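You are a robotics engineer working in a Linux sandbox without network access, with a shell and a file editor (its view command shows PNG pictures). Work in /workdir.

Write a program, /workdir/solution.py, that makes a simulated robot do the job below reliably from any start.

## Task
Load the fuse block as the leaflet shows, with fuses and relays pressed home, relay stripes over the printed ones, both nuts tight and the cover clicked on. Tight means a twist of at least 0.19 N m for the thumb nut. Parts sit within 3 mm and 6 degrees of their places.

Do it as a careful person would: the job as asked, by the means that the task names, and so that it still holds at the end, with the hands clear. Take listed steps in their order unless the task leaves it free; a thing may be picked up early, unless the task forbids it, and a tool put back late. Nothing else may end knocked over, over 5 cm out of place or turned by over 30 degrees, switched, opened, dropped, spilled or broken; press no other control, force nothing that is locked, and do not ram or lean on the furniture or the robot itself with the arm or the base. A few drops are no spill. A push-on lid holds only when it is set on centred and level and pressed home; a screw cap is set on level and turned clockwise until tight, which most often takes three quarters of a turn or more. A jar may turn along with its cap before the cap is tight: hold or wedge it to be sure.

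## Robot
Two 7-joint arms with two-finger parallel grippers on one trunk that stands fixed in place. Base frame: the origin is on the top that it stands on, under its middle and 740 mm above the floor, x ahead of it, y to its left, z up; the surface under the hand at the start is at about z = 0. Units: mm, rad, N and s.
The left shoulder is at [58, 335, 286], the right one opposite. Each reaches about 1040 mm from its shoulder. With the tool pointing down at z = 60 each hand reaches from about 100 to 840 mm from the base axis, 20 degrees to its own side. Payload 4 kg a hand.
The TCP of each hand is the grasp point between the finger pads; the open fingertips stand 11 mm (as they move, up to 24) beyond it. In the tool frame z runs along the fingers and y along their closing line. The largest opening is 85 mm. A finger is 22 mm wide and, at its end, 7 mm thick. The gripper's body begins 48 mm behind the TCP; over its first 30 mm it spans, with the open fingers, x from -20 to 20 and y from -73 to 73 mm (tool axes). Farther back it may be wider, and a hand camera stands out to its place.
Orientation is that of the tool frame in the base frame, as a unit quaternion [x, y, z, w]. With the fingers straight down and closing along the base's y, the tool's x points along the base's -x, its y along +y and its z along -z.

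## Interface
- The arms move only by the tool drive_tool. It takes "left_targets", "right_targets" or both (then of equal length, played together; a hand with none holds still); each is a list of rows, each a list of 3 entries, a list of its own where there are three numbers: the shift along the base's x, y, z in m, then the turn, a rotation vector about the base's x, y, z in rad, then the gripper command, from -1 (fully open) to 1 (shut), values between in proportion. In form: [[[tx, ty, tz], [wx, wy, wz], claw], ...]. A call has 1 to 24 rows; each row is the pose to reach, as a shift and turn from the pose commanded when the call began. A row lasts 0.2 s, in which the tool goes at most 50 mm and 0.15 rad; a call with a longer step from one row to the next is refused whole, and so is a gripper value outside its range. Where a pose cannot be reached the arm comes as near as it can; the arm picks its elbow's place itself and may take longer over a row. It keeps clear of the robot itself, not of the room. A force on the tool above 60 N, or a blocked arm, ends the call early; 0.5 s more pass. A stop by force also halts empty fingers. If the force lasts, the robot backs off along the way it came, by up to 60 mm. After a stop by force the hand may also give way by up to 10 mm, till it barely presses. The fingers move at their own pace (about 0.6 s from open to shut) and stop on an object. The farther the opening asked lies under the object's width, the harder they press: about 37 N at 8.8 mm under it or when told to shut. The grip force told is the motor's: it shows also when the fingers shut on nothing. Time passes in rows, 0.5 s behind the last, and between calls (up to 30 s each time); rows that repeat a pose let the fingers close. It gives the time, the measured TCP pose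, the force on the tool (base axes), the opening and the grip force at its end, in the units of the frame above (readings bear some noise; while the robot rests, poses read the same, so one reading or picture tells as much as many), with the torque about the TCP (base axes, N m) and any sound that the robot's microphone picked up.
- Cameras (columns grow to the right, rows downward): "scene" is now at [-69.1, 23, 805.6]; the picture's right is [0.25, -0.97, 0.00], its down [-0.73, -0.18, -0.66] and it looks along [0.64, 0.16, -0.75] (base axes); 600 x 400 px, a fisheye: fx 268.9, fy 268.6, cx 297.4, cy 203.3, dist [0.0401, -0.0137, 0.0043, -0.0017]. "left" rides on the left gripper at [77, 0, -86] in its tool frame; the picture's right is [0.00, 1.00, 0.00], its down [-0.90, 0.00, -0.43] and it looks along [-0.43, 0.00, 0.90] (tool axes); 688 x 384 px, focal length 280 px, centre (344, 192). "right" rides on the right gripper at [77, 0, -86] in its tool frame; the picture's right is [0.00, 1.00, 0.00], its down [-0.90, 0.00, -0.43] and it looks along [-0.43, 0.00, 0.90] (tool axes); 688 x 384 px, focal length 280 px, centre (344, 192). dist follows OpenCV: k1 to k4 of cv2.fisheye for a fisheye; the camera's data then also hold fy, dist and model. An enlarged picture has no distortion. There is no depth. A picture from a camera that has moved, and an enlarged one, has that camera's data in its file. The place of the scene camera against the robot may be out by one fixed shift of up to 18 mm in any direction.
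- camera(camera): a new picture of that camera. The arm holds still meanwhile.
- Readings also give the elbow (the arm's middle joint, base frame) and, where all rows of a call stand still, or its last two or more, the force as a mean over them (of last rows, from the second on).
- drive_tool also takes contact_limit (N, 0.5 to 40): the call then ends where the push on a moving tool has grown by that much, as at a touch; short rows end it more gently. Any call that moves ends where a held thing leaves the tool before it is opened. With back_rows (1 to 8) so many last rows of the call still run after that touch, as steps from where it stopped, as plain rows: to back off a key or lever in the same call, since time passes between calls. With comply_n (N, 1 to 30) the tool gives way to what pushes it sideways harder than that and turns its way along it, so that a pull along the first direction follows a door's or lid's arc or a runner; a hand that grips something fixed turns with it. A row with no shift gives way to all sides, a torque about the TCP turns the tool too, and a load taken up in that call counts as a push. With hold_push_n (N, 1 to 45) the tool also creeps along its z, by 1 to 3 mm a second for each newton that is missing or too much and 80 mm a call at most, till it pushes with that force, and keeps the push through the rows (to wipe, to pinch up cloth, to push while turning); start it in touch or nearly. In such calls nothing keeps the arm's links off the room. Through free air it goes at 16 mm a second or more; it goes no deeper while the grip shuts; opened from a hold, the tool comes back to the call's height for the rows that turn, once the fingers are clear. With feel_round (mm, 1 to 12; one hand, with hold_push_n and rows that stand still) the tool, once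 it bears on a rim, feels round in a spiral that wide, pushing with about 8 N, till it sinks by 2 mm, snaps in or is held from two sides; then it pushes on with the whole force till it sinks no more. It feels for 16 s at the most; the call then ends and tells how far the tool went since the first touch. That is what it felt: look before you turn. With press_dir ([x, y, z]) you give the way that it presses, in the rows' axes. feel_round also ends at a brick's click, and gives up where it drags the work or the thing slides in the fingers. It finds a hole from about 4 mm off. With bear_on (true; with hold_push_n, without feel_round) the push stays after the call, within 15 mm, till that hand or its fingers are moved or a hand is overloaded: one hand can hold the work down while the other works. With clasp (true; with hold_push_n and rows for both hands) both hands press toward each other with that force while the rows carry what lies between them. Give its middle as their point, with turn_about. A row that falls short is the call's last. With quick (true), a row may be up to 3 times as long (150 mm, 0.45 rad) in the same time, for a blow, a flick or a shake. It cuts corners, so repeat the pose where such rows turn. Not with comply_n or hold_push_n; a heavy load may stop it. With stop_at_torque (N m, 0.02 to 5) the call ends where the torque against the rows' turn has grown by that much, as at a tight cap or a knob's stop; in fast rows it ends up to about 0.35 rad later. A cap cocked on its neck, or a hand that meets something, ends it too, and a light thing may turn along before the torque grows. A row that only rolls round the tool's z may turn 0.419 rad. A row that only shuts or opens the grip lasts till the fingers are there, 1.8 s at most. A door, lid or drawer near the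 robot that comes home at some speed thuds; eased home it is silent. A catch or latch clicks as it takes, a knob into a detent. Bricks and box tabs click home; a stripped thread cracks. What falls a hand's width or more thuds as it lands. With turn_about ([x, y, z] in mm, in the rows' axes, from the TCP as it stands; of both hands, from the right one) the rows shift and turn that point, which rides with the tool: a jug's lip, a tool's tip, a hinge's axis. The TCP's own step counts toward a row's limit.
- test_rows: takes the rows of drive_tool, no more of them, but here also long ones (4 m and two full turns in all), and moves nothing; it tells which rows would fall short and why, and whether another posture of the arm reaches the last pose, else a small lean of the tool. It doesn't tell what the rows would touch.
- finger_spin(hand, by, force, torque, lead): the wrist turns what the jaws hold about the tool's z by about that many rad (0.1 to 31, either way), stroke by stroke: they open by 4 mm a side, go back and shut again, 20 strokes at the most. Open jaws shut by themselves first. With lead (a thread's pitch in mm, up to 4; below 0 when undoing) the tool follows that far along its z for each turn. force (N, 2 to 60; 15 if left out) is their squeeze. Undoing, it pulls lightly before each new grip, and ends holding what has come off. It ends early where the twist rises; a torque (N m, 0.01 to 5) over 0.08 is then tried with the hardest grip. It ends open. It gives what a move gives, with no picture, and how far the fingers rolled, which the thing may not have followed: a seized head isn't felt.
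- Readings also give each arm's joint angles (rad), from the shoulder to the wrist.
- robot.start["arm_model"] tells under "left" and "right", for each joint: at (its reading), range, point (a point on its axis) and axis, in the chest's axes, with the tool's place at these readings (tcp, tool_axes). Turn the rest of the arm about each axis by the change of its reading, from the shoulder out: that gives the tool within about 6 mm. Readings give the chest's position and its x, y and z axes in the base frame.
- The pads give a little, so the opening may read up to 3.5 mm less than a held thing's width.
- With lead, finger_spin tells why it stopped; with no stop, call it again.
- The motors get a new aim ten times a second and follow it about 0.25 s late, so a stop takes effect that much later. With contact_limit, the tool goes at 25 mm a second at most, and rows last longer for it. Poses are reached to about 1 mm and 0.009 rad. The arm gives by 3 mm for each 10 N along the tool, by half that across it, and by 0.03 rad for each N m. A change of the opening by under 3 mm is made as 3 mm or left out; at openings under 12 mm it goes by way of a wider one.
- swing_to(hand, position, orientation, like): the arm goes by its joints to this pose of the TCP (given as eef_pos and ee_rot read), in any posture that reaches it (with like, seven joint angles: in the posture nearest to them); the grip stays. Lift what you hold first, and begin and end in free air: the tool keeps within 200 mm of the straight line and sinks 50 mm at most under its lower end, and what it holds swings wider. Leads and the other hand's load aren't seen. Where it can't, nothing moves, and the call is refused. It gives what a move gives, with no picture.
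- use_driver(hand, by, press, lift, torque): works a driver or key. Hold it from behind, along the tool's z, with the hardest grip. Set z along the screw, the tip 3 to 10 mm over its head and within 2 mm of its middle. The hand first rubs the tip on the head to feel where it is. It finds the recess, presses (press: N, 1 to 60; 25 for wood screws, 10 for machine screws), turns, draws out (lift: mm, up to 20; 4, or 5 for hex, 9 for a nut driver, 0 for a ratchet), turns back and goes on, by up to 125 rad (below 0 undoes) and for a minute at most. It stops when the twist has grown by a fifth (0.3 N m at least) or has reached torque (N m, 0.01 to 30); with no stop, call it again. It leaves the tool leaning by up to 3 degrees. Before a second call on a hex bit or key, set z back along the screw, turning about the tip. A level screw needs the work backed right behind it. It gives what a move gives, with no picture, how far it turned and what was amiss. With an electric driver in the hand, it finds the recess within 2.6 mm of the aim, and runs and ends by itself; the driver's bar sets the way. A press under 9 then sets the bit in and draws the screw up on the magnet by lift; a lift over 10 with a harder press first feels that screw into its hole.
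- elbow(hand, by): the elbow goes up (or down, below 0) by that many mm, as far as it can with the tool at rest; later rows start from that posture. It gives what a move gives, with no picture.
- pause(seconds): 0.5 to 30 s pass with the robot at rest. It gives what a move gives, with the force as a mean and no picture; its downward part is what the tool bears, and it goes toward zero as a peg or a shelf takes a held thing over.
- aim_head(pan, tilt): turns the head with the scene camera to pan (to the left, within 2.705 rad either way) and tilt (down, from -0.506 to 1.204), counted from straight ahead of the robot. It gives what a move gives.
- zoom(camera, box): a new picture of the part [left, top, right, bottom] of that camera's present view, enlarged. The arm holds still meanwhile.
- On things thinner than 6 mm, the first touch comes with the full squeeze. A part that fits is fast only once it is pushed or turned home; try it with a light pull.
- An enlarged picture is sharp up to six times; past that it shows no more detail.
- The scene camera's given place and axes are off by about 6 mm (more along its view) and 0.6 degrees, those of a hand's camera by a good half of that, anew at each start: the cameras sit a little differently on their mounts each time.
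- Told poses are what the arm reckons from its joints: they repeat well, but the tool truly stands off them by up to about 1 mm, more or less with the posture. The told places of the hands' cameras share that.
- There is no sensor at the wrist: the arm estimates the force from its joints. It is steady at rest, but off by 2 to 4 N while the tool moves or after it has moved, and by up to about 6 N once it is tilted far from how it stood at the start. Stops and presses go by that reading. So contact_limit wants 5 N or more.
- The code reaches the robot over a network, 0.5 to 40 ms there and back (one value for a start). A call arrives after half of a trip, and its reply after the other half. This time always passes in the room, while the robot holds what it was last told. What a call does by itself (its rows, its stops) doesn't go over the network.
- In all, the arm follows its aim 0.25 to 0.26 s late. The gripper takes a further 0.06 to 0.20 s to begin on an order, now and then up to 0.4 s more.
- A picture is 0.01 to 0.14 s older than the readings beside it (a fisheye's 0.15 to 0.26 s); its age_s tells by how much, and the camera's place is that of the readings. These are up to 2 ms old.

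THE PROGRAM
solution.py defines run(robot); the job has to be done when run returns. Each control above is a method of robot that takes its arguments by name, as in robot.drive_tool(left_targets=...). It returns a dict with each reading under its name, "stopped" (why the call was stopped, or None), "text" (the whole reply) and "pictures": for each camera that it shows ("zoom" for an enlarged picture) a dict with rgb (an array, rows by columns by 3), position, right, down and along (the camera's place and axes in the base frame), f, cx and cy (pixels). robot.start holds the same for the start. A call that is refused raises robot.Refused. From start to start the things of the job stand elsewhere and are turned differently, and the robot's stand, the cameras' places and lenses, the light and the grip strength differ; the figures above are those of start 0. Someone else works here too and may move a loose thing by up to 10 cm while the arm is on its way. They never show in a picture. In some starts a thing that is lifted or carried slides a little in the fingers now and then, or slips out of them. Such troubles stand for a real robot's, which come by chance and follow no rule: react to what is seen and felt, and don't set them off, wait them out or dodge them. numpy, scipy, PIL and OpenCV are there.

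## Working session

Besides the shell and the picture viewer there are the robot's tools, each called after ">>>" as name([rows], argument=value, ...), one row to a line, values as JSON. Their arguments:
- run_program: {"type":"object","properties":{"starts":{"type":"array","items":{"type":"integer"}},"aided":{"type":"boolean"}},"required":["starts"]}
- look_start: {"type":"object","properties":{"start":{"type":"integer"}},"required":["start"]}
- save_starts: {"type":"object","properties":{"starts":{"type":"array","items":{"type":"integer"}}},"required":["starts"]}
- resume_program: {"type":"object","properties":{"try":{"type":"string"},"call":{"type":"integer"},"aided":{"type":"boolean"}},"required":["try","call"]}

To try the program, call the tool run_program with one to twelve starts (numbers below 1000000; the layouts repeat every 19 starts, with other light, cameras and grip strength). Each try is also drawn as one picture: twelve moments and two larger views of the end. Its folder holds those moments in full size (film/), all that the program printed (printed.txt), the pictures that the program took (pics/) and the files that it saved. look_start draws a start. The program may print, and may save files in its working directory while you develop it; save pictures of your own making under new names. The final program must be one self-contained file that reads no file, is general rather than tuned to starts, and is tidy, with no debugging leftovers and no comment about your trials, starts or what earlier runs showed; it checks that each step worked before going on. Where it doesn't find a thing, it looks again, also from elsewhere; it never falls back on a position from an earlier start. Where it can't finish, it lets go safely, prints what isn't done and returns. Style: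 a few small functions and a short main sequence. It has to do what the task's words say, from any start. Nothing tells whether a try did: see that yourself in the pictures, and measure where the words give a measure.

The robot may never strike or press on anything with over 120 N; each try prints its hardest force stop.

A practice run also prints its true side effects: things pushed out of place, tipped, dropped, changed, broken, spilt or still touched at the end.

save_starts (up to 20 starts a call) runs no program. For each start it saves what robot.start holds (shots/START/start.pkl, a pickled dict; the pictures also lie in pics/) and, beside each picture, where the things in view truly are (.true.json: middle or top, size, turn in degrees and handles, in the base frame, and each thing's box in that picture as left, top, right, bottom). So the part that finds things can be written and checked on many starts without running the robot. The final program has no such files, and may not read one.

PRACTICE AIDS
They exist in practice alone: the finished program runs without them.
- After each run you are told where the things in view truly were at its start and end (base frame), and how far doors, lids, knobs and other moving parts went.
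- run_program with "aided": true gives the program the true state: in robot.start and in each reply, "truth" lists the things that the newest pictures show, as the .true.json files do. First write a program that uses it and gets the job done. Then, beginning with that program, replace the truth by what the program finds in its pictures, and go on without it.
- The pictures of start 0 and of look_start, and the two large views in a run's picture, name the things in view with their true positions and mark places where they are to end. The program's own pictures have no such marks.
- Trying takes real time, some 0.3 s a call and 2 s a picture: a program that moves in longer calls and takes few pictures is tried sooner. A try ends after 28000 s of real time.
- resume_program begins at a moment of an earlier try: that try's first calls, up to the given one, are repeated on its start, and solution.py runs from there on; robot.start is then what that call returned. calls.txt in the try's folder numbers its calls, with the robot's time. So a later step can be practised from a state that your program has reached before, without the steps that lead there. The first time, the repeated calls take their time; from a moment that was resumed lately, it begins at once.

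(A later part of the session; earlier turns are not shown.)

```bash
cd /workdir && cat src/60_bench.py
```

```text
# ---------------------------------------------------------------- the bench

BENCH_MAP = Grid((-60, -620), (720, 620), 1.5)
LEAFLET = np.array([146, 0, 266])                     # from a leaflet's foot to its top
PERCHES = (9, 22, 45)                                 # levels of a part stuck in a rack, lying on one, or on others
Sighting = namedtuple("Sighting", "pose top level trust")    # a trust under 1 leaves a doubt


class Bench:
    """The robot, and what it knows of the bench."""

    def __init__(self, robot):
        readings = dict(robot.start)
        self.robot, self.arms = robot, [Arm(robot, name, readings) for name in ("left", "right")]
        self.arms[0].other, self.arms[1].other = self.arms[::-1]
        self.gains, self.offset = white_balance(robot.start["pictures"]["scene"]["rgb"]), np.zeros(3)
        self.seated, self.placed, self.blocked, self.lost, self.room = [], {}, [], [], []
        self.block = self.off_limits = self.top = self.space = self.answers = None
        robot.aim_head(pan=0, tilt=1.1)
        picture = robot.camera(camera="scene")["pictures"]["scene"]
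        self.boxes = [fisheye_box(picture, list(product((-20, 300, 660), sides, [0])))
                      for sides in ((-30, 600), (-600, 30))]

    def parts(self, but=None):
        """The solids of the parts on the block, in its frame."""
        return [solid for step in self.placed if step is not but for solid in step.showing]

    def loaded(self, but=None):
        return screens_of(self.parts(but), self.block)

    def lookalikes(self, kind):
        return [(solid, pose) for solid, pose in self.loaded() if solid.colour == kind.colour]

    def depth(self, points, solids):
        """How deep the points reach into solids that are given in the block's frame."""
        spheres = balls(place(inverse(self.block), points), 0)
        return max((-solid.distance(spheres) for solid in solids), default=-np.inf)

    def park(self):
        for arm in self.arms:
            with suppress(Trouble):
                arm.park()
        for arm in self.arms:
            arm.park()

    def survey(self):
        """Maps the table with the head camera. Gives the block as that camera sees it."""
        self.park()
        pictures = [self.robot.zoom(camera="scene", box=each)["pictures"]["zoom"] for each in self.boxes]
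        views = [View({**each, "position": each["position"] + self.offset}, self.gains) for each in pictures]
        self.find_furniture(views)
        seen = self.find_block(views)
        self.block = levelled(seen)
        self.top = self.top_view(views, BENCH_MAP, self.loaded())
        bare = (self.top.blur(self.top.layer("bare"), 7) > 0.1).astype(np.uint8)
        self.space, self.answers = cv2.distanceTransform(bare, cv2.DIST_L2, 3) * BENCH_MAP.cell, {}
        note_survey(self, views)  #dev
        return seen

    def find_block(self, views):
        solids = BLOCK + self.parts()
        if self.block is not None:
            pose, quality = self.search_block(solids, views, self.block, 110, range(-12, 13, 4))
            note("find", quality)  #dev
            if quality > 0.45:
                return pose
        pose, quality = self.search_block(solids, views, shift(320), 420, range(0, 360, 5))
        if quality < 0.35:
            raise Trouble("the block is not in sight")
        return pose

    def search_block(self, solids, views, guess, reach, angles, screens=()):
        """The block's pose and the quality of its fit."""
        top = self.top_view(views, square(guess[:3, 3], reach + 140, 2.0), screens, level=20)
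        best = top.search(solids, [guess @ spin(angle) for angle in angles], reach)[0].pose
        return fit_block(solids, views, best, screens, np.zeros(3), 8)

    def find_furniture(self, views):
        """Finds the green table, the wall behind it, and the white leaflets that lean back to the wall."""
        self.off_limits, self.room = np.zeros(BENCH_MAP.shape, bool), []
        top, x = self.top_view(views, BENCH_MAP), BENCH_MAP.points(0)[..., 0]
        green = opened(top.blur(top.layer("table"), 5) > 0.1, (13, 13))
        wall = np.percentile((joined(green, x < 450) * x).max(1), 75) - 6
        white = opened(top.layer("white") > 0.1, (3, 3)) & (x > wall - 280) & (x < wall - 15)
        rims = white & joined(top.blur(white, 19) > 0.001, x > wall - 50)
        leaflets = opened(np.maximum.accumulate(rims, 1) & (x < wall), (41, 21))
        table = np.zeros(BENCH_MAP.shape, np.uint8)
        paint(table, cv2.convexHull(np.argwhere(green)[:, ::-1].astype(np.float32))[:, 0], 1)
        table[[0, -1]] = table[:, 0] = 0
        self.off_limits, self.room = (table == 0) | (x > wall - 40), [box(None, 200, 4000, -800, 2000, wall + 100)]
        for contour in cv2.findContours(leaflets.astype(np.uint8), cv2.RETR_EXTERNAL, cv2.CHAIN_APPROX_SIMPLE)[0]:
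            base = [BENCH_MAP.point(cell) + side * Y for cell in cv2.convexHull(contour)[:, 0] for side in (-12, 12)]
            self.room.append(Solid(None, [foot + up * LEAFLET for foot in base for up in (0, 1)]))
        for arm in self.arms:
            arm.room = self.room

    def top_view(self, views, grid, screens=(), level=6):
        """A top view in which the robot, the furniture and the screens are blanked out."""
        top, points = TopView(views, grid, level), grid.points(level)
        blank = BENCH_MAP.read(self.off_limits, points).astype(np.uint8)
        for solid, pose in screens:
            paint(blank, top.shadow(solid, pose), 1)
        for solid in self.room[1:]:
            blank |= solid.hides(top.eye, points.reshape(-1, 3), 3).reshape(grid.shape)
        columns, limbs, _ = zip(*(arm.kinematics.body(arm.joints, arm.shape) for arm in self.arms))
        top.hide((blank > 0) | top.behind(np.vstack([MAST_FOOT, *columns, np.vstack(limbs) + (0, 0, 0, 14)])))
        return top

    def calibrate(self):
        """Finds each camera's error on its mount, from the block."""
        seen = self.survey()
        blocks = []
        for arm in self.arms:
            middle, sightings = place(self.block, (0, 0, 20)), []
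            for angle, slant in ((-115, 25), (0, 25), (115, 25), (60, 5), (-60, 5), (180, 15)):
                side = bearing(middle - arm.kinematics.foot) + angle * DEG
                spot = arm.viewpoint(middle, 250, (slant, 40), side)
                if spot is not None and len(sightings) < 4:
                    arm.travel(spot)
                    view = arm.look(middle, 190)
                    pose, quality = self.search_block(BLOCK, [view], self.block, 45, (-3, 0, 3), arm.fingers())
                    note("calibration view", arm.name, quality)  #dev
                    sightings += [(view, pose)] * int(quality > 0.6)
            if len(sightings) < 3:
                raise Trouble("the hand cameras could not be calibrated")
            arm.correction, block = calibrate(sightings)
            blocks.append(block[:3, 3])
            arm.park()
        self.offset += np.mean(blocks, 0) - seen[:3, 3]
        self.block[:3, 3] = np.mean(blocks, 0)
        note("calibrated", blocks, self.offset)  #dev


def fisheye_box(picture, points):
    """The part of the head camera's picture that holds these points."""
    q = View(picture).local(points)
    pixels = unit(q[:, :2]) * np.arctan2(length(q[:, :2]), q[:, 2])[:, None] * picture["f"]
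    return (np.append(pixels.min(0), pixels.max(0)) + (picture["cx"], picture["cy"]) * 2).tolist()


def opened(mask, size):
    """The mask without its parts that are smaller than so many rows and columns."""
    return cv2.morphologyEx(mask.astype(np.uint8), cv2.MORPH_OPEN, np.ones(size)) > 0


def joined(mask, region):
    """Those parts of the mask that reach into the region."""
    labels = cv2.connectedComponents(mask.astype(np.uint8))[1]
    return np.isin(labels, labels[mask & region])


def levelled(pose):
    return shift(*pose[:2, 3]) @ turn(Z * bearing(pose[:, 0]))


def fit_block(solids, views, guess, screens, about, depth=3):
    axes = shift(*place(guess, about))
    pose, _ = fit(solids, guess, views, (3, 3, depth, 0.5, 0.5, 1.5), axes, screens, step=4)
    return fit(solids, pose, views, (1, 1, depth / 3, 0.3, 0.3, 0.4), axes, screens, step=4)


# ---------------------------------------------------------------- finding loose parts

def lying(kind, point, fineness):
    """The poses in which a part may lie at the point, turned by so many mm at its rim."""
    angles = np.arange(0, 360, 2 * fineness / kind.size / DEG)
    return [resting(kind.solids, up, point, angle) for up in kind.rests for angle in angles]


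def spots(kind, top):
    """Where the top view may show a part of this kind, likeliest first."""
    colour, clear = top.layer(kind.colour) + 0.5 * top.seen, 0.5 + top.blur(top.layer("table") > 0, 60)
    response = (top.blur(colour, kind.size / 5 + 6) - top.blur(colour, 3 * kind.size)) * clear
    found = []
    for _ in range(16):
        _, peak, _, cell = cv2.minMaxLoc(response)
        if peak < 0.22:
            break
        cv2.circle(response, cell, int(0.8 * kind.size / top.grid.cell), 0, -1)
        match = top.search(kind.solids, lying(kind, top.grid.point(cell), 9), 0.35 * kind.size)[0]
        point = place(match.pose, kind.middle) * (1, 1, 0)
        if (match.share > 0.1 or peak > 0.5) and all(length(point - other) > 15 for _, other in found):
            found.append((match.score * clear[cell[::-1]], point))
    found.sort(key=lambda each: -each[0])
    note("spots", *["%d@%d,%d" % (m[0], *m[1][:2]) for m in found[:8]])  #dev
    return [point for _, point in found[:7]]


def look_at(bench, point, distance, span, slant=5):
    """Brings the best placed hand camera over the point. Gives the arm and its view."""
    arms = sorted(bench.arms, key=lambda arm: abs(length(point - arm.kinematics.foot) - 380))
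    for aside, arm in product((0, 50), arms):
        spot = arm.viewpoint(point + aside * unit(point - arm.kinematics.foot), distance, (slant, 20, 35, 5, -20))
        if spot is not None:
            with suppress(Trouble):
                arm.other.park()
                arm.width = 85
                arm.travel(spot)
                return arm, arm.look(point, span)
    return None, None


def recognise(kind, view, top, point):
    """The part's best match on the point's level, and the quality of its fit."""
    spread = (1.5, 1.5, 3, 2, 2, 200 / kind.size) if point[2] else (1.5, 1.5, 0.3, 0.5, 0.5, 200 / kind.size)
    matches, fits = top.search(kind.solids, lying(kind, point, 3.5), 15 + kind.size / 4), []
    for up in kind.rests:
        for match in [each for each in matches if upward(each.pose) @ up > 0][:2]:
            if match.score >= min(0.75 * matches[0].score, matches[0].score):
                pose, quality = fit(kind.solids, match.pose, [view], spread)
                fits.append((top.search(kind.solids, [pose], 0)[0], quality))
    return max(fits, key=lambda each: each[0].score * each[1])


def locate(bench, kind, guesses, views, top):
    """The best match in two views, and the quality of its fit. The part may lean, but not be sunk in the block."""
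    core, screens = (kind.solids[0].corners + kind.middle) / 2, screens_of(BLOCK[:2], bench.block)

    def best(poses):
        fits = [measure(kind, pose, views, (3, 3, 5, 6, 6, 200 / kind.size), None, screens) for pose in poses]
        return max(((top.search(kind.solids, [pose], 0)[0],
                     quality * (bench.depth(place(pose, core), BLOCK[:2] + bench.parts()) < 0))
                    for pose, quality in fits),
                   key=lambda each: each[0].score * each[1] * np.abs(each[0].pose[2, :3]).max() ** 4)

    pose = best(guesses)[0].pose
    middle = shift(*place(pose, kind.middle))
    return best([pose] + [middle @ turn(heading(angle * DEG) * lean * DEG) @ inverse(middle) @ pose
                          for angle in range(0, 360, 45) for lean in (15, 30)])


def examine(bench, kind, point, slant):
    """Looks for a part near the point, from two sides unless it lies flat in the open. Gives a sighting or None."""
    arm, view = look_at(bench, point, 210 + kind.size / 2, 100 + kind.size, slant)
    if arm is None:
        return None
    top = bench.top_view([view], square(point, 70 + kind.size / 2), arm.fingers() + bench.lookalikes(kind))
    match, quality = recognise(kind, view, top, point)
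    middle, good = place(match.pose, kind.middle), 0.78 if kind is NUT else 0.7
    in_open = top.grid.read(top.blur(top.layer("table") > 0, 1.8 * kind.size), middle) > 0.35
    note_fit("examine", kind, match.pose, view, quality, match.score, match.share, in_open)  #dev
    if in_open and quality > good and match.share > (0.1 if quality > 0.8 else 0.55):
        return Sighting(match.pose, top, 0, 1)
    perches = [middle + (view.eye - middle) * level / view.eye[2] for level in PERCHES]
    matches = [match] + [recognise(kind, view, top, np.append(perch[:2], level))[0]
                         for perch, level in zip(perches, PERCHES)]
    guesses = [each.pose for each in matches if each.share > 0.25]
    if not guesses:
        return None
    arm.step_aside()
    match, quality = locate(bench, kind, guesses, [view, arm.look(middle, 100 + kind.size)], top)
    level = place(match.pose, kind.corners)[:, 2].min()
    trust = min((quality + 0.15 * in_open * (kind is not NUT)) / good, (match.share + 0.2 * in_open) / 0.5)
    note_fit("located", kind, match.pose, view, quality, match.score, match.share, level, trust, match.pose[2, :3])  #dev
    return Sighting(match.pose, top, level if level > 6 else 0, trust) if trust > 0.75 and level > -8 else None


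def searches(bench, kind):
    """Top views to search, each with the slant for close looks.

    First comes the place where a part was lost, then the head's view, then the hands' as they
    sweep. A slanting look escapes glare, and it alone tells which way up a nut lies.
    """
    def sweep(points, half, slant):
        for point in points:
            arm, view = look_at(bench, point, 330, 1.75 * half, slant)
            if arm is not None:
                yield bench.top_view([view], square(point, half, 1.5), arm.fingers() + bench.lookalikes(kind)), slant

    slant, lost, bench.lost = 25 if kind is NUT else 5, bench.lost, []
    yield from sweep(lost, 120, 25)
    yield from ((bench.top, slant), (bench.top, 30))
    seen = bench.top.blur(bench.top.seen | bench.off_limits, 200)
    points = sorted((np.array([x, y, 0]) for x in (170, 420) for y in (-460, -230, 0, 230, 460)),
                    key=lambda point: BENCH_MAP.read(seen, point))
    yield from sweep(points, 260, slant)
    yield from sweep(points, 260, 35)


def sightings(bench, kind):
    """The loose parts of a kind, as they are found; doubtful ones come last."""
    tried, found, doubtful = [], [], []
    for top, slant in searches(bench, kind):
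        for point in spots(kind, top):
            if all(length(point - other) > 15 for other in found + [at for at, how in tried if how == slant]):
                tried.append((point, slant))
                sighting = examine(bench, kind, point, slant)
                if sighting and sighting.trust < 1:
                    doubtful.append(sighting)
                elif sighting and all(length(sighting.pose[:2, 3] - other[:2]) > 15 for other in found):
                    found += [point, sighting.pose[:3, 3] * (1, 1, 0)]
                    yield sighting
    yield from sorted(doubtful, key=lambda sighting: -sighting.trust)
```

```bash
cd /workdir && cat src/10_geometry.py src/20_shapes.py src/25_job.py src/42_search.py
```

```text
"""Load the fuse block as its leaflet shows.

The head camera finds the parts; the hand cameras, calibrated on the block, measure them by
fitting their outlines. Fuses and relays lie on their sides, so one hand picks each up and
passes it to the other, which plugs it in from above. Lengths are in mm; poses are 4 x 4.
"""
from collections import namedtuple
from contextlib import suppress
from itertools import islice, product

import cv2
import numpy as np
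from scipy.optimize import least_squares
from scipy.spatial import ConvexHull
from scipy.spatial.distance import cdist
from scipy.spatial.transform import Rotation

DEG = np.pi / 180
X, Y, Z = np.eye(3)


class Trouble(Exception):
    """A step did not work out."""


class Refusal(Trouble):
    """The robot would not make a move."""


# ---------------------------------------------------------------- poses

def shift(x=0.0, y=0.0, z=0.0):
    pose = np.eye(4)
    pose[:3, 3] = x, y, z
    return pose


def turn(vector):
    pose = np.eye(4)
    pose[:3, :3] = cv2.Rodrigues(np.asarray(vector, float))[0]
    return pose


def frame(origin, z, x):
    """The pose at origin with this z axis and an x axis as near to x as can be."""
    z = unit(z)
    x = unit(x - z * np.dot(x, z))
    pose = shift(*origin)
    pose[:3, :3] = np.column_stack([x, np.cross(z, x), z])
    return pose


def spin(degrees):
    return turn(Z * degrees * DEG)


def inverse(pose):
    return np.linalg.inv(pose)


def place(pose, points):
    return np.asarray(points, float) @ pose[:3, :3].T + pose[:3, 3]


def unit(v):
    v = np.asarray(v, float)
    return v / np.maximum(np.linalg.norm(v, axis=-1, keepdims=True), 1e-9)


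def length(v):
    return np.linalg.norm(v, axis=-1)


def heading(angle):
    return np.array([np.cos(angle), np.sin(angle), 0.0])


def bearing(vector):
    return np.arctan2(vector[1], vector[0])


def rotation_between(a, b):
    return Rotation.from_matrix(b[:3, :3] @ a[:3, :3].T).as_rotvec()


def gap(a, b):
    """Distance and angle between two poses."""
    return length(b[:3, 3] - a[:3, 3]), length(rotation_between(a, b))


def nudged(pose, move, rotation=(0, 0, 0)):
    """The pose shifted, and turned about its own origin, in base axes."""
    result = turn(rotation) @ pose
    result[:3, 3] = pose[:3, 3] + move
    return result


def blend(a, b, share):
    return nudged(a, share * (b[:3, 3] - a[:3, 3]), share * rotation_between(a, b))


# ---------------------------------------------------------------- shapes

class Solid:
    """A convex piece of one colour."""

    def __init__(self, colour, corners):
        self.colour, self.corners = colour, np.array(corners, float)
        self.planes = np.unique(ConvexHull(self.corners).equations.round(4), axis=0)
        self.flat = np.ptp(self.corners[:, 2]) < 0.1
        self.opaque = not self.flat and colour != "clear"

    def shows(self, pose, eye):
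        """A flat mark is seen only from above, or from below if it lies on the underside."""
        level = self.corners[0, 2]
        return not self.flat or (place(inverse(pose), eye)[2] - level) * (1 if level > 1 else -1) > 20

    def hides(self, eye, points, margin):
        """Which of the points lie behind it, when it is grown by the margin."""
        rate = (points - eye) @ self.planes[:, :3].T
        share = (margin - self.planes[:, 3] - self.planes[:, :3] @ eye) / np.where(rate == 0, 1e-9, rate)
        enters, leaves = np.where(rate < 0, share, 0).max(1), np.where(rate >= 0, share, 1).min(1)
        return enters < np.minimum(leaves, 1)

    def distance(self, spheres):
        """How far the nearest of the balls is from it, at least."""
        return ((spheres[:, :3] @ self.planes[:, :3].T + self.planes[:, 3]).max(1) - spheres[:, 3]).min()


def screens_of(solids, pose):
    """Those solids that hide what lies behind them, each with the pose."""
    return [(solid, pose) for solid in solids if solid.opaque]


def stack(colour, levels, x=0.0, y=0.0):
    """A solid through rectangles, each given as length, width and z."""
    return Solid(colour, [(x + i * a / 2, y + j * b / 2, z)
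                          for a, b, z in levels for i, j in product((-1, 1), repeat=2)])


def box(colour, a, b, low, high, x=0.0, y=0.0):
    return stack(colour, [(a, b, low), (a, b, high)], x, y)


def mark(colour, a, b, z, x=0.0, y=0.0):
    return box(colour, a, b, z, z + 0.01, x, y)


def disc(colour, diameter, low, high, x=0.0, y=0.0):
    return Solid(colour, [heading(angle * DEG) * diameter / 2 + (x, y, z)
                          for angle in range(0, 360, 15) for z in (low, high)])


BLADES = [(7, 1.6, 0, 8), (1.6, 7, 8.4, 0), (1.6, 7, -8.4, 0), (1.6, 7, 0, -7.5)]
SLOTS = [(-92 + 20 * i, -31) for i in range(9)]
SOCKETS = [(-90, 30), (-48, 30), (-6, 30)]
STUDS = [(42, 30), (92, 30)]

BLOCK = ([box("grey", 224, 112, 0, 20), box(None, 181.7, 36, 20, 27, -12, -31),
          mark(None, 224, 112, 20), mark("dark", 9.6, 16.5, 20, 98, -31)]
         + [mark("dark", 9.7, 29.8, 27, *at) for at in SLOTS]
         + [mark(colour, a, b, 20, x + dx, y + dy) for x, y in SOCKETS
            for colour, (a, b, dx, dy) in [("light", (34.2, 34.2, 0, 0)), ("dark", (31.3, 31.3, 0, 0)),
                                           ("light", (28.9, 3.35, 0, 12.8))]
            + [("dark", blade) for blade in BLADES]]
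         + [disc("brass", 18, 20, 28, *at) for at in STUDS])


def fuse_solids(colour):
    return ([stack(colour, [(7.6, 27.4, 0), (8.8, 28.6, 1.5), (9.2, 30, 19.5), (9.2, 30, 22)])]
            + [box("metal", 0.8, 8, -12.3, 0, 0, y) for y in (-8, 8)])


RELAY_SOLIDS = ([box("black", 27.7, 27.7, 0.2, 25.9), mark("white", 25, 4, 26, 0, 10.5)]
                + [box("brass", a - 0.5, b - 0.5, -12, 0, x, y) for a, b, x, y in BLADES])
LINK_SOLIDS = [box("purple", 18, 18, 2, 15), box("metal", 68, 18, 0, 2)]
NUT_SOLIDS = [disc("brass", 26, 4, 14)] + [disc("dark", 6.3, z, z + 0.01) for z in (0, 14)]
PULLER_SOLIDS = [stack("ivory", [(12, 18, 13), (12, 18, 36), (9, 15, 38)]), box("ivory", 8.8, 15.6, 0, 13)]
COVER_SOLIDS = [box("clear", 187, 41, 0, 30)] + [mark("dark", 120, 1.6, 30.4, 0, y) for y in (-14, 14)]


# ---------------------------------------------------------------- the job

class Kind:
    """A sort of part.

    rests are its axes that may point up while it lies loose, turns the angles at which it fits
    its seat, and tips the level on it down to which the fingers reach when they seat it. If it
    misses its way in, it comes to rest rim mm above its seat; below gate mm it is surely in.
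    press is the force that clicks it home.
    """

    def __init__(self, solids, rests, turns, tips, rim, gate, press=0):
        self.solids, self.rests, self.turns = solids, rests, turns
        self.tips, self.rim, self.gate, self.press = tips, rim, gate, press
        self.corners = np.vstack([solid.corners for solid in solids])
        self.middle, self.colour = solids[0].corners.mean(0), solids[0].colour
        self.size = np.ptp(self.corners, axis=0).max()


class Step:
    """A part with its seat on the block. A nut goes on down its thread from there."""

    def __init__(self, name, kind, seat, thread=0):
        self.name, self.kind, self.seat = name, kind, seat
        solids = [Solid(solid.colour, place(seat, solid.corners) - thread * Z) for solid in kind.solids]
        self.showing = [solid for solid in solids if solid.corners[:, 2].max() > 24 and kind is not COVER]


FUSE_ORDER = ["yellow", "red", "green", "blue", "yellow", "orange", "green", "red", "blue"]
FUSE = {colour: Kind(fuse_solids(colour), (X, Y, Z, -Z), (0, 180), 11, 12, 8.5, 24) for colour in FUSE_ORDER}
RELAY = Kind(RELAY_SOLIDS, (X, Y, Z, -X, -Y, -Z), (0,), 14, 11, 6.3, 26)
LINK = Kind(LINK_SOLIDS, (Z, Y, -Z), (0, 180), 4, 17, 9)
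NUT = Kind(NUT_SOLIDS, (Z, X, -Z), (0, 90, 180, 270), 3, 9, 5)
PULLER = Kind(PULLER_SOLIDS, (Z, X, Y), (0, 180), 24, 13, 7)
COVER = Kind(COVER_SOLIDS, (Z,), (0, 180), 12, 7, 4, 30)

STAGES = [
    [Step(f"{colour} fuse {i + 1}", FUSE[colour], shift(*SLOTS[i], 22.5))
     for i, colour in enumerate(FUSE_ORDER)],
    [Step(f"relay {i + 1}", RELAY, shift(*at, 21)) for i, at in enumerate(SOCKETS)],
    [Step("main link", LINK, shift(*np.mean(STUDS, 0), 28))],
    [Step(f"nut {i + 1}", NUT, shift(*at, 36), 6) for i, at in enumerate(STUDS)],
    [Step("fuse puller", PULLER, shift(98, -31, 7))],
    [Step("cover", COVER, shift(-12, -31, 20))],
]


def calibrate(sightings):
    """The camera's error on its mount, from views of the block and its pose as fitted in each."""
    corners = place(shift(z=20), BLOCK[0].corners * (0.7, 0.7, 0))
    seen = [(view.told, view.local(place(pose, corners))) for view, pose in sightings]
    first = sightings[0][1]

    def unpack(values):
        return shift(*values[:3]) @ turn(values[3:6] / 200), shift(*values[6:8]) @ turn(Z * values[8])

    def misses(values):
        error, block = unpack(values)
        apart = [place(told @ error, points) - place(block, corners) for told, points in seen]
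        return np.append(apart, values[:6] / 10)

    start = np.append(np.zeros(6), [*first[:2, 3], bearing(first[:, 0])])
    return unpack(least_squares(misses, start, loss="soft_l1").x)


# ---------------------------------------------------------------- searching top views

Match = namedtuple("Match", "score share pose")


class TopView:
    """Pictures from one eye, laid out on a map of a level."""

    def __init__(self, views, grid, z):
        self.grid, self.z, self.eye = grid, z, views[0].eye
        self.rgb, self.seen = np.zeros(grid.shape + (3,), np.float32), np.zeros(grid.shape, bool)
        for view in views:
            pixels = view.project(grid.points(z))
            new = view.inside(pixels) & ~self.seen
            self.rgb[new], self.seen = sample(view.rgb, pixels)[new], self.seen | new
        bare = np.dstack([likeness("bare", self.rgb) + 1e-3] * 3)
        self.rgb *= TABLE * self.blur(bare + 0.004, 70) / self.blur(bare * self.rgb + 0.004 * TABLE, 70)
        self.layers = {}

    def blur(self, image, width):
        return cv2.blur(image.astype(np.float32), (int(width / self.grid.cell) | 1,) * 2)

    def hide(self, cells):
        self.seen, self.layers = self.seen & ~cells, {}

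    def layer(self, colour):
        """How much each cell looks like the colour, from -0.5 to 0.5."""
        if colour not in self.layers:
            match = likeness(colour, self.rgb)
            if colour in ("light", "dark"):
                match = np.clip(match - self.blur(match, 9), -0.5, 0.5) + 0.5
            self.layers[colour] = ((match - 0.5) * self.seen).astype(np.float32)
        return self.layers[colour]

    def shadow(self, solid, pose):
        """The polygon of cells that a solid covers."""
        rays = place(pose, solid.corners) - self.eye
        cells = self.grid.pixels(self.eye + rays * (self.z - self.eye[2]) / rays[:, 2:])
        return cv2.convexHull(cells.astype(np.float32))[:, 0]

    def behind(self, spheres):
        """The cells that balls hide."""
        rays, ways = unit(self.grid.points(self.z) - self.eye), spheres[:, :3] - self.eye
        rims = np.sqrt(np.maximum(length(ways) ** 2 - spheres[:, 3] ** 2, 0))
        return (np.float32(rays) @ np.float32(ways.T) > np.float32(rims)).any(-1)

    def stencils(self, solids, pose):
        """Masks of the cells that each colour would cover, and the cell of their corner."""
        solids = [s for s in solids if s.colour and s.shows(pose, self.eye)]
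        solids.sort(key=lambda s: (s.flat, -length(place(pose, s.corners.mean(0)) - self.eye)))
        shadows = [self.shadow(solid, pose) for solid in solids]
        low, high = np.floor(np.vstack(shadows).min(0)) - 4, np.ceil(np.vstack(shadows).max(0)) + 5
        labels = np.zeros((high - low).astype(int)[::-1], np.uint8)
        colours = ["table"] + sorted({solid.colour for solid in solids})
        for solid, shadow in zip(solids, shadows):
            paint(labels, shadow - low, colours.index(solid.colour))
        masks = {colour: (labels == i).astype(np.float32) for i, colour in enumerate(colours)}
        masks["table"] *= 0.3 * cv2.dilate(1 - masks["table"], np.ones((7, 7)))
        return masks, low

    def search(self, solids, poses, reach):
        """Slides each pose to where the colours match best. Gives the matches, best first."""
        found, cells = [], int(reach / self.grid.cell)
        for pose in poses:
            masks, low = self.stencils(solids, pose)
            size = np.array(masks["table"].shape[::-1]) + 2 * cells
            scores = sum(cv2.matchTemplate(window(self.layer(colour), low - cells, size), mask, cv2.TM_CCORR)
                         for colour, mask in masks.items())
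            _, best, _, where = cv2.minMaxLoc(scores)
            share = 2 * best / sum(mask.sum() for mask in masks.values())
            found.append(Match(best * self.grid.cell ** 2, share,
                               shift(*(np.array(where) - cells) * self.grid.cell) @ pose))
        return sorted(found, key=lambda match: -match.score)


def paint(image, polygon, value):
    cv2.fillConvexPoly(image, np.round(polygon * 16).astype(np.int32), value, shift=4)


def window(image, corner, size):
    move = np.array([[1, 0, -corner[0]], [0, 1, -corner[1]]], float)
    return cv2.warpAffine(image, move, tuple(size.tolist()), flags=cv2.INTER_NEAREST)


def square(point, half, cell=1.0):
    return Grid(point - half, point + half, cell)


def resting(solids, up, point, degrees):
    """The pose with this axis up, lying on the point's level, the body's middle over the point."""
    pose = spin(degrees) @ inverse(frame(np.zeros(3), up, np.roll(up, 1)))
    lowest = min(place(pose, solid.corners)[:, 2].min() for solid in solids)
    return shift(*point - place(pose, solids[0].corners.mean(0)) * (1, 1, 0) - lowest * Z) @ pose
```

```bash
cd /workdir && cat src/30_camera.py src/40_fit.py src/50_arm.py
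```

```text
# ---------------------------------------------------------------- pictures

TABLE = np.array([103, 125, 104], np.float32)
HUES = {"red": (3, 9, 0.3), "orange": (27, 8.5, 0.56), "brass": (52, 19, 0.38), "yellow": (55, 12, 0.4),
        "green": (130, 20, 0.31), "blue": (217, 18, 0.25), "purple": (273, 20, 0.22),
        "table": (122, 38, 0.075), "metal": (42, 22, 0.1), "ivory": (55, 33, 0.07)}    # hue, spread, least saturation


def ramp(value, zero, one):
    return np.clip((value - zero) / (one - zero), 0, 1)


def likeness(colour, rgb):
    """How well balanced pixels match a named colour, from 0 to 1."""
    hue, saturation, value = np.moveaxis(cv2.cvtColor(rgb, cv2.COLOR_RGB2HSV), -1, 0)
    if colour in HUES:
        middle, spread, least = HUES[colour]
        match = np.exp(-(((hue - middle + 180) % 360 - 180) / spread) ** 4)
        match *= ramp(saturation, 0.7 * least, 1.3 * least)
        if colour in ("table", "metal", "ivory"):
            match *= ramp(saturation, 0.42, 0.32) * (1 if colour == "table" else ramp(value, 45, 80))
        if colour == "brass":
            return np.maximum(match, 0.8 * ramp(value, 215, 235) * ramp(saturation, 0.45, 0.35))
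        return np.maximum(match, likeness("white", rgb)) if colour in ("metal", "ivory") else match
    if colour in ("light", "dark"):
        return np.log(value + 10) * (1.5 if colour == "light" else -1.5)
    if colour in ("clear", "bare"):
        green = 2 - (rgb[..., 0] + rgb[..., 2]) / (rgb[..., 1] + 1)
        veiled = ramp(green, 0.32, 0.26) * ramp(value, 70, 100)
        shade = ramp(value, 90, 70) * ramp(np.abs(hue - 105), 42, 32) * ramp(np.abs(saturation - 0.27), 0.16, 0.1)
        table = likeness("table", rgb) * ramp(value, 40, 60)
        return table * veiled if colour == "clear" else np.maximum(table * (1 - veiled), shade)
    plain = ramp(saturation, 0.28, 0.18) * (1 - likeness("table", rgb))
    if colour == "black":
        return np.maximum(plain * ramp(value, 135, 75), ramp(value, 90, 65) * ramp(saturation, 0.45, 0.3))
    return plain * (ramp(value, 110, 190) if colour == "white" else ramp(value, 30, 60))


def white_balance(rgb):
    """Gains that bring the green bench top, the commonest colour, to a set tint."""
    pixels = cv2.blur(rgb, (3, 3)).reshape(-1, 3)[::5] + 1.0
    tints, tint = np.log(pixels[:, ::2] / pixels[:, 1:2]), np.array([-0.18, -0.19])
    for reach in (0.16, 0.1, 0.06, 0.06):
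        near = length(tints - tint) < reach
        tint = np.median(tints[near], 0)
    return TABLE / np.median(pixels[near], 0)


class View:
    """One pinhole picture with its camera's pose."""

    def __init__(self, picture, gains=np.ones(3), correction=np.eye(4)):
        self.told = frame(picture["position"], picture["along"], np.array(picture["right"]))
        self.pose = self.told @ correction
        self.f, self.centre = picture["f"], np.array([picture["cx"], picture["cy"]]) - 0.5
        self.rgb = cv2.GaussianBlur((picture["rgb"] * gains).astype(np.float32), (0, 0), 0.8)
        self.size = np.array(self.rgb.shape[1::-1])

    @property
    def eye(self):
        return self.pose[:3, 3]

    def local(self, points):
        return (np.asarray(points, float) - self.eye) @ self.pose[:3, :3]

    def project(self, points):
        q = self.local(points)
        return q[..., :2] / np.maximum(q[..., 2:], 1.0) * self.f + self.centre

    def inside(self, pixels, margin=0):
        return ((pixels >= margin) & (pixels <= self.size - 1 - margin)).all(-1)


class Grid:
    """A map of the table: rows run along y, columns along x."""

    def __init__(self, low, high, cell):
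        self.low, self.cell = np.array(low[:2], float), cell
        self.shape = tuple(np.round((np.array(high[:2]) - self.low) / cell).astype(int)[::-1])

    def points(self, z):
        rows, columns = np.indices(self.shape)
        return np.dstack([self.low[0] + columns * self.cell, self.low[1] + rows * self.cell,
                          np.full(self.shape, float(z))])

    def point(self, pixel, z=0.0):
        return np.append(self.low + np.asarray(pixel) * self.cell, z)

    def pixels(self, points):
        return (np.asarray(points)[..., :2] - self.low) / self.cell

    def read(self, image, points):
        cells = np.clip(np.round(self.pixels(points)).astype(int), 0, np.array(self.shape[::-1]) - 1)
        return image[cells[..., 1], cells[..., 0]]


def sample(image, pixels):
    return cv2.remap(image, pixels.astype(np.float32), None, cv2.INTER_LINEAR,
                     borderMode=cv2.BORDER_REPLICATE)


# ---------------------------------------------------------------- fitting outlines

def outline(solid, pose, view):
    """The corners of a solid that make its silhouette, in order."""
    corners = place(pose, solid.corners)
    return corners[cv2.convexHull(view.project(corners).astype(np.float32), returnPoints=False)[:, 0]]


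def edge_points(solids, pose, view, screens, step):
    """Visible points on the silhouettes: where they are, their outward normals, their solids.

    An edge in front of a solid of its own colour does not show.
    """
    points, ahead, owners = [], [], []
    for index, solid in enumerate(solids):
        if not solid.shows(pose, view.eye):
            continue
        ring = outline(solid, pose, view)
        sides = np.roll(ring, -1, 0) - ring
        counts = np.where(length(sides) > 0.6, np.ceil(length(sides) / step), 0).astype(int)
        which = np.repeat(np.arange(len(ring)), counts)
        share = (np.arange(len(which)) - (np.cumsum(counts) - counts)[which] + 1) / (counts[which] + 1)
        points.append(ring[which] + share[:, None] * sides[which])
        ahead.append(points[-1] + 0.1 * unit(sides[which]))
        owners.append(np.full(len(which), index))
    points, ahead, owners = (np.concatenate(each) for each in (points, ahead, owners))
    seen = view.inside(view.project(points), 6)
    for solid, where in screens:
        seen &= ~solid.hides(place(inverse(where), view.eye), place(inverse(where), points), 0.8)
    eye, local = place(inverse(pose), view.eye), place(inverse(pose), points)
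    for solid in solids:
        if solid.opaque:
            blends = np.array([each.colour == solid.colour and each is not solid for each in solids])[owners]
            seen &= ~solid.hides(eye, local + (local - eye) * blends[:, None], -0.2)
    along = unit(view.project(ahead) - view.project(points))
    return points[seen], (along[:, ::-1] * (1, -1))[seen], owners[seen]


def edge_offsets(view, pixels, normals, colours, reach):
    """How far out along each normal the best edge lies, and whether there is one."""
    steps = np.arange(-round(reach) - 2, round(reach) + 2.1, 0.5)
    profiles = sample(view.rgb, pixels[:, None] + normals[:, None] * steps[:, None])
    contrast = length(profiles[:, 2:] - profiles[:, :-2]) / (length(profiles[:, 1:-1]) + 60)
    score = contrast[:, 3:-3] * np.exp(-0.5 * (steps[4:-4] / reach) ** 2)
    for colour in set(colours) - {None}:
        rows = colours == colour
        match = likeness(colour, profiles[rows])
        score[rows] *= np.clip(0.2 + 2 * (match[:, :-8] - match[:, 8:]), 0.02, 1)
    rows, best = np.arange(len(pixels)), score.argmax(1) + 3
    before, peak, after = (contrast[rows, best + k] for k in (-2, 0, 2))
    fine = np.clip(0.5 * (before - after) / np.minimum(before - 2 * peak + after, -1e-6), -1, 1)
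    return steps[best + 1] + fine, score.max(1) > 0.008


def fit(solids, guess, views, spread, axes=None, screens=(), step=2.0):
    """Moves the solids till their outlines lie on the pictures' edges.

    spread is how far off the guess may be: three lengths along and three angles (degrees) round
    the axes. Screens are solids, with poses, that hide it. Gives the pose and the share of the
    outline that was found. A seventh unknown is the halo, in pixels, round the first solid.
    """
    axes = shift(*guess[:3, 3]) if axes is None else axes
    spread, change, pose = np.append(np.array(spread) * (1, 1, 1, DEG, DEG, DEG), 1.0), np.zeros(7), guess
    colours = np.array([solid.colour for solid in solids], object)
    for share in (2, 1.5, 1, 0.6, 0.3, 0, 0):
        rows, misses, count = [np.zeros((0, 7))], [np.zeros(0)], 1
        for view in views:
            points, normals, owners = edge_points(solids, pose, view, screens, step)
            if not len(points):
                continue
            q = view.local(points)
            reach = 2.5 + share * spread[:3].max() * view.f / q[:, 2].mean()
            offsets, found = edge_offsets(view, view.project(points), normals, colours[owners], reach)
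            slope = np.column_stack([normals, -(normals * q[:, :2]).sum(1) / q[:, 2]]) * view.f / q[:, 2:]
            slope = slope @ view.pose[:3, :3].T @ axes[:3, :3]
            lever = place(inverse(axes), points)
            rows.append(np.column_stack([slope, np.cross(lever, slope), owners == 0])[found] / (0.2 * reach))
            misses.append((offsets - change[6] * (owners == 0))[found] / (0.2 * reach))
            count += len(points)
        rows, misses = np.concatenate(rows), np.concatenate(misses)
        change += robust_step(rows, misses, change, spread)
        pose = axes @ shift(*change[:3]) @ turn(change[3:6]) @ inverse(axes) @ guess
    fit.halo = change[6]  #dev
    return pose, (np.abs(misses) < 2.5).sum() / count


def measure(kind, guess, views, spread, axes=None, screens=()):
    """A part's pose from close views, and the quality of the fit."""
    axes = shift(*place(guess, kind.middle)) @ (np.eye(4) if axes is None else nudged(axes, -axes[:3, 3]))
    pose, _ = fit(kind.solids, guess, views, spread, axes, screens)
    return fit(kind.solids, pose, views, np.array(spread) / 2, axes, screens)


def robust_step(rows, misses, change, spread):
    """Least squares that gives little weight to stray edges and keeps near the guess."""
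    step = np.zeros_like(change)
    for tolerance in (4, 2, 1, 1, 1):
        weights = 0.2 / (1 + ((misses - rows @ step) / tolerance) ** 2) ** 2
        step = np.linalg.solve(rows.T * weights @ rows + np.diag(spread ** -2.0),
                               rows.T * weights @ misses - change / spread ** 2)
    return step


# ---------------------------------------------------------------- arms

CAMERA = frame((77, 0, -86), (-0.43, 0, 0.903), Y)    # in the tool frame
PICTURE, FOCAL = np.array([688.0, 384.0]), 280.0
WRIST = 310.0                                         # from the wrist joint to the TCP
ARM_GAP = 24.0                                        # what the robot keeps free round an arm
BERTH = 85.0                                          # what a swinging hand keeps from the wall and the leaflets
CRUISE = 105.0                                        # a height above all that stands on the table
HAND_BODY = np.array([(0, 0, -72, 30), (0, 0, -105, 42), (0, 0, -150, 44), (0, 0, -200, 46), (0, 0, -255, 48),
                      (83, 0, -98, 23), (-43, 0, -108, 26), (60, 25, -162, 27), (60, -25, -162, 27)], float)


def fingertip(opening):
    """How far the fingertips stand beyond the TCP."""
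    return np.sqrt(57.15 ** 2 - (opening / 2 - 4.9) ** 2) - 32.6


def finger_solids(opening):
    """The two fingers, in the tool frame."""
    half, tip = opening / 2, fingertip(opening)
    levels = [(11, 7, 0), (11, 15, 12), (13, 22, 40), (19, 40, 70)]
    return [Solid(None, [(i * x, side * (half + y), tip - back) for x, outer, back in part
                         for i in (-1, 1) for y in (1.5, outer)])
            for side in (-1, 1) for part in (levels[:3], levels[2:])]


def hand_balls(opening):
    """Balls (x, y, z, radius) that fill the hand, in the tool frame."""
    half, tip = opening / 2, fingertip(opening)
    links = [(0, side * y, z, r) for side in (1, -1) for y, z, r in (
        (half + 3, tip - 8, 5), (half + 8, tip - 42, 14), (half * 0.7 + 26, tip - 56, 14),
        (half * 0.3 + 46, -62, 15))]
    return np.vstack([links, HAND_BODY])


def balls(points, radius):
    return np.column_stack([points, np.full(len(points), float(radius))])


def moved(pose, spheres):
    return np.column_stack([place(pose, spheres[:, :3]), spheres[:, 3]])


def separation(some, others):
    return (cdist(some[:, :3], others[:, :3]) - some[:, 3:] - others[:, 3]).min()


def lowest(spheres):
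    return (spheres[:, 2] - spheres[:, 3]).min()


MAST_FOOT = np.array([(0, 0, 20, 52), (0, 0, 65, 42), (50, 0, 103, 31), (10, 0, 100, 34), (-40, 0, 100, 34)])
MAST = np.vstack([MAST_FOOT, balls(np.linspace((0, 0, 120), (-90, 0, 720), 20), 25), (-80, 0, 790, 100)])


class Kinematics:
    """Forward and inverse kinematics of one arm, from the robot's own arm model."""

    def __init__(self, start, name):
        model = start["arm_model"][name]
        chest = frame(start["chest position"], start["chest axes"][2], np.array(start["chest axes"][0]))
        self.zero, self.range = np.array(model["at"]), np.array(model["range"])
        self.points = place(chest, model["point"])
        self.axes = unit(np.array(model["axis"]) @ chest[:3, :3].T)
        self.tool = chest @ frame(model["tcp"], model["tool_axes"][2], np.array(model["tool_axes"][0]))
        self.foot = self.points[0] * (1, 1, 0)
        self.shoulder = self.foot + Z * self.points[1, 2]

    def forward(self, joints):
        """The tool's pose, and each joint's point and axis."""
        chain, points, axes = np.eye(4), [], []
        for point, axis, angle in zip(self.points, self.axes, joints - self.zero):
            points.append(chain[:3, :3] @ point + chain[:3, 3])
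            axes.append(chain[:3, :3] @ axis)
            link = turn(axis * angle)
            link[:3, 3] = point - link[:3, :3] @ point
            chain = chain @ link
        return chain @ self.tool, np.array(points), np.array(axes)

    def solve(self, pose):
        """Joint angles for a tool pose with the elbow up, or None."""
        out = pose[:3, 3] - WRIST * pose[:3, 2] - self.shoulder
        if not 250 < length(out) < 722:
            return None
        joints, free = np.array([self.axes[0, 2] * bearing(out), 0.5, 0, 1.7, 0, 1, 0]), [0, 1, 3, 4, 5, 6]
        for _ in range(30):
            tool, points, axes = self.forward(joints)
            error = np.append((pose[:3, 3] - tool[:3, 3]) / 300, rotation_between(tool, pose))
            if np.abs(error).max() < 5e-4:
                return self.within_range(joints)
            jacobian = np.vstack([np.cross(axes, tool[:3, 3] - points).T / 300, axes.T])[:, free]
            step = jacobian.T @ np.linalg.solve(jacobian @ jacobian.T + 1e-3 * np.eye(6), error)
            joints[free] += step * min(1, 0.6 / np.abs(step).max())
        return None

    def within_range(self, joints):
        if joints[5] < 0:
            joints = joints * (1, 1, 1, 1, 1, -1, 1) + (0, 0, 0, 0, np.pi, 0, np.pi)
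        joints = (joints + np.pi) % (2 * np.pi) - np.pi
        fits = (joints > self.range[:, 0] + 0.04).all() and (joints < self.range[:, 1] - 0.04).all()
        return joints if fits and joints[3] > 0 and joints[5] > 0.15 else None

    def body(self, joints, hand):
        """Balls that fill the column, the limbs and the hand."""
        tool, points, _ = self.forward(joints)
        column = balls(np.linspace(self.foot, self.shoulder, 9), 48)
        limbs = balls(np.vstack(np.linspace(points[[1, 3]], points[[3, 5]], 8)), 55)
        return column, limbs, moved(tool, hand)


class Hand:
    """Drives one hand along lines and takes its pictures."""

    def __init__(self, robot, name, readings):
        self.robot, self.name, self.readings = robot, name, readings
        self.aim, self.width, self.correction, self.clicks = self.pose, 85.0, np.eye(4), 0
        self.gains = white_balance(robot.start["pictures"][name]["rgb"])

    def reading(self, key):
        return np.array(self.readings[f"{self.name}_{key}"], float)

    @property
    def pose(self):
        return shift(*self.reading("eef_pos")) @ turn(Rotation.from_quat(self.reading("ee_rot")).as_rotvec())

    @property
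    def opening(self):
        return float(self.reading("opening"))

    def fingers(self):
        return [(solid, self.pose) for solid in finger_solids(self.opening)]

    def call(self, control, **arguments):
        try:
            reply = getattr(self.robot, control)(**arguments)
        except self.robot.Refused as refusal:
            raise Refusal(str(refusal)) from refusal
        self.readings.update(reply)
        self.clicks += any("heard" in line and ("snap" in line or "click" in line)
                           for line in reply["text"].splitlines())
        note_call(self, control, reply)  #dev
        return reply

    def play(self, poses, **options):
        """Runs through the poses, a row each. Gives the reply of the last call."""
        claw = float(np.clip(1 - self.width / 42.5, -1, 1))
        for first in range(0, len(poses), 24):
            part = poses[first:first + 24]
            rows = [[((pose - self.aim)[:3, 3] / 1000).round(5).tolist(),
                     rotation_between(self.aim, pose).tolist(), claw] for pose in part]
            reply = self.call("drive_tool", **{self.name + "_targets": rows}, **options)
            distance, angle = gap(part[-1], self.pose)
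            if reply["stopped"] or distance > 35 or angle > 0.08:
                self.aim = self.pose
                if reply["stopped"] and not options:
                    raise Trouble(reply["stopped"])
                break
            unloaded = length(self.reading("ft_force")) < 6 and gap(self.aim, part[-1])[0] > 12
            self.aim = blend(part[-1], self.pose, 0.3 if unloaded else 0)
        return reply

    def line(self, target, step=30.0, swing=0.12, rest=0, **options):
        """A straight move, in rows of at most step mm and swing rad."""
        distance, angle = gap(self.aim, target)
        count = int(max(distance / step, angle / swing)) + 1
        poses = [blend(self.aim, target, (i + 1) / count) for i in range(count)]
        return self.play(poses + [target] * rest, **options)

    def go(self, pose):
        """A straight move that has to arrive."""
        self.line(pose)
        if gap(self.pose, pose)[0] > 6:
            raise Trouble("the arm fell short")

    def swing(self, pose, joints):
        reply = self.call("swing_to", hand=self.name, position=pose[:3, 3].tolist(), like=joints.tolist(),
                          orientation=Rotation.from_matrix(pose[:3, :3]).as_quat().tolist())
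        self.aim = self.pose if reply["stopped"] or gap(pose, self.pose)[0] > 3 else pose
        if gap(pose, self.pose)[0] > 3 or np.abs(joints - self.reading("joint angles")).max() > 0.3: note("swing off", pose[:3, 3], self.pose[:3, 3], joints, self.reading("joint angles"))  #dev
        if reply["stopped"] or gap(pose, self.pose)[0] > 20:
            raise Trouble(reply["stopped"] or "the arm fell short")

    def push(self, force, rows=2, **options):
        """Pushes along the fingers for so many rows."""
        self.play([self.aim] * rows, hold_push_n=force, **options)
        self.aim = self.pose

    def grip(self, width):
        """Sets the fingers and gives the opening that they come to."""
        self.width = min(width, 85.0)
        self.play([self.aim] * 3)
        return self.opening

    def look(self, point, span):
        """An enlarged picture about the point, some span mm high."""
        q = place(inverse(self.pose @ CAMERA), point)
        half = PICTURE / 2 / np.clip(PICTURE[1] * q[2] / FOCAL / span, 1.0, 6.0)
        middle = np.clip(PICTURE / 2 + FOCAL * q[:2] / q[2], half, PICTURE - half)
        reply = self.call("zoom", camera=self.name, box=np.append(middle - half, middle + half).tolist())
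        return View(reply["pictures"]["zoom"], self.gains, self.correction)


class Arm(Hand):
    """A hand that also finds clear ways over the bench."""

    def __init__(self, robot, name, readings):
        super().__init__(robot, name, readings)
        self.kinematics, self.side = Kinematics(robot.start, name), 1 if name == "left" else -1
        self.other, self.room, self.load = None, [], np.zeros((0, 4))
        self.parking = frame((300, self.side * 560, 320), -Z, heading(-0.5 * self.side))
        self.parked = self.kinematics.solve(self.parking)

    @property
    def joints(self):
        return self.reading("joint angles")

    @property
    def shape(self):
        return np.vstack([hand_balls(self.opening), self.load])

    def leeway(self, spheres):
        """How far the balls are from the wall and the leaflets."""
        return min((solid.distance(spheres) for solid in self.room), default=np.inf)

    def clearance(self, joints, shape, rival):
        """The least gap to the room, to its own column and to the other arm in the rival posture."""
        column, limbs, hand = self.kinematics.body(joints, shape)
        *its_arm, its_hand = self.other.kinematics.body(rival, hand_balls(self.other.opening))
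        own = np.vstack([limbs, hand])
        return min(separation(own, MAST), separation(hand, column) - 14, separation(hand, its_hand),
                   separation(own, np.vstack(its_arm)) - ARM_GAP, separation(limbs, its_hand) - ARM_GAP,
                   self.leeway(own))

    def posture(self, pose, shape, rival=None):
        """Joint angles for the pose, or None if it is out of reach or in the way of something."""
        joints = self.kinematics.solve(pose)
        rival = self.other.parked if rival is None else rival
        return joints if joints is not None and self.clearance(joints, shape, rival) > 4 else None

    def reaches(self, pose, shape):
        """Whether it can come down to the pose from above, with only the fingers near the table."""
        return lowest(moved(pose, HAND_BODY)) > 35 and all(
            self.posture(each, shape) is not None for each in (pose, raised(pose, shape)))

    def route(self, goal):
        """Joint angles that lead from here to the goal's, high over the table and clear of all."""
        shape, ends, rival = self.shape, np.array([self.joints, goal]), self.other.joints
        least = min(20, *(self.clearance(joints, shape, rival) - 2 for joints in ends))
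        hands = [self.kinematics.body(joints, shape)[2] for joints in ends]
        floor, leeways = min(CRUISE, *map(lowest, hands)) - 15, np.array([self.leeway(hand) for hand in hands])

        def clear(joints):
            hand = self.kinematics.body(joints, shape)[2]
            berth = min(BERTH, *(leeways - 5 + 120 * length((joints - ends)[:, :4])))
            return lowest(hand) > floor and self.leeway(hand) > berth and self.clearance(joints, shape, rival) > least

        for between in detours(ends):
            if all(self.kinematics.within_range(joints) is not None and clear(joints) for joints in between):
                stops = [ends[0], *between, goal]
                if all(clear(joints) for joints in joint_path(stops, 0.05)):
                    return joint_path(stops, np.array([1, 1, 1.5, 1, 1.5, 1.5, 7]))
        raise Trouble("no clear way")

    def travel(self, pose):
        """Goes to the pose: straight up, on by the joints, and straight down."""
        goal = self.kinematics.solve(raised(pose, self.shape))
        if goal is None:
            raise Trouble("out of reach")
        if lowest(moved(self.pose, self.shape)) < CRUISE - 8:
            self.line(raised(self.aim, self.shape), step=20)
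        for joints in self.route(goal):
            try:
                self.swing(self.kinematics.forward(joints)[0], joints)
            except Refusal:
                note("swing refused")  #dev
                for between in joint_path([self.joints, joints], 0.2):
                    self.line(self.kinematics.forward(between)[0])
        self.go(pose)

    def park(self):
        if gap(self.pose, self.parking)[0] > 10:
            self.travel(self.parking)

    def step_aside(self):
        """Shifts the camera for a second view, away from its own side if it can."""
        for angle in (180, 135, 225, 90, 270, 45, 315, 0):
            pose = nudged(self.aim, 70 * heading(bearing(self.aim[:, 0]) + angle * DEG) + 10 * Z)
            joints = self.posture(pose, self.shape + (0, 0, 0, 10))
            if joints is not None and np.abs(joints - self.joints).max() < 0.6:
                return self.line(pose)

    def viewpoint(self, target, distance, slants, side=None):
        """A pose from which the camera sees the target: near to this posture, or from that side."""
        for slant in slants:
            options = []
            for azimuth in np.arange(0, 360, 30) * DEG:
                back = heading(azimuth) * np.sin(slant * DEG) + Z * np.cos(slant * DEG)
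                pose = frame(target + distance * back, -back, np.cross(heading(azimuth), Z)) @ inverse(CAMERA)
                joints = self.posture(pose, self.shape + (0, 0, 0, 10))
                if joints is not None:
                    cost = length(joints - self.joints) if side is None else -np.cos(azimuth - side)
                    options.append((cost, azimuth, pose))
            if options:
                return min(options)[2]
        return None


def raised(pose, shape, height=CRUISE):
    """The pose, lifted till all of the hand is at that height at least."""
    return shift(z=max(0.0, height - lowest(moved(pose, shape)))) @ pose


def detours(ends):
    """Postures to go by between two ends: none, then higher ones, then ever farther ones at random."""
    yield []
    chance = np.random.default_rng(0)
    for size in np.linspace(0.15, 0.8, 200):
        up = size * np.array([0, -1, 0, 0, 0, 1, 0])
        aside = chance.normal(size=7) * (1, 0.5, 0, 1, 0, 0.5, 0) * (size - 0.15) * 2
        near = ends + up + aside
        yield from (near[:1], near[1:], near)


def joint_path(stops, step):
    """Postures along the stops, without the first, at most a step apart."""
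    return np.vstack([np.linspace(a, b, int(np.abs((b - a) / step).max()) + 2)[1:]
                      for a, b in zip(stops, stops[1:])])
```

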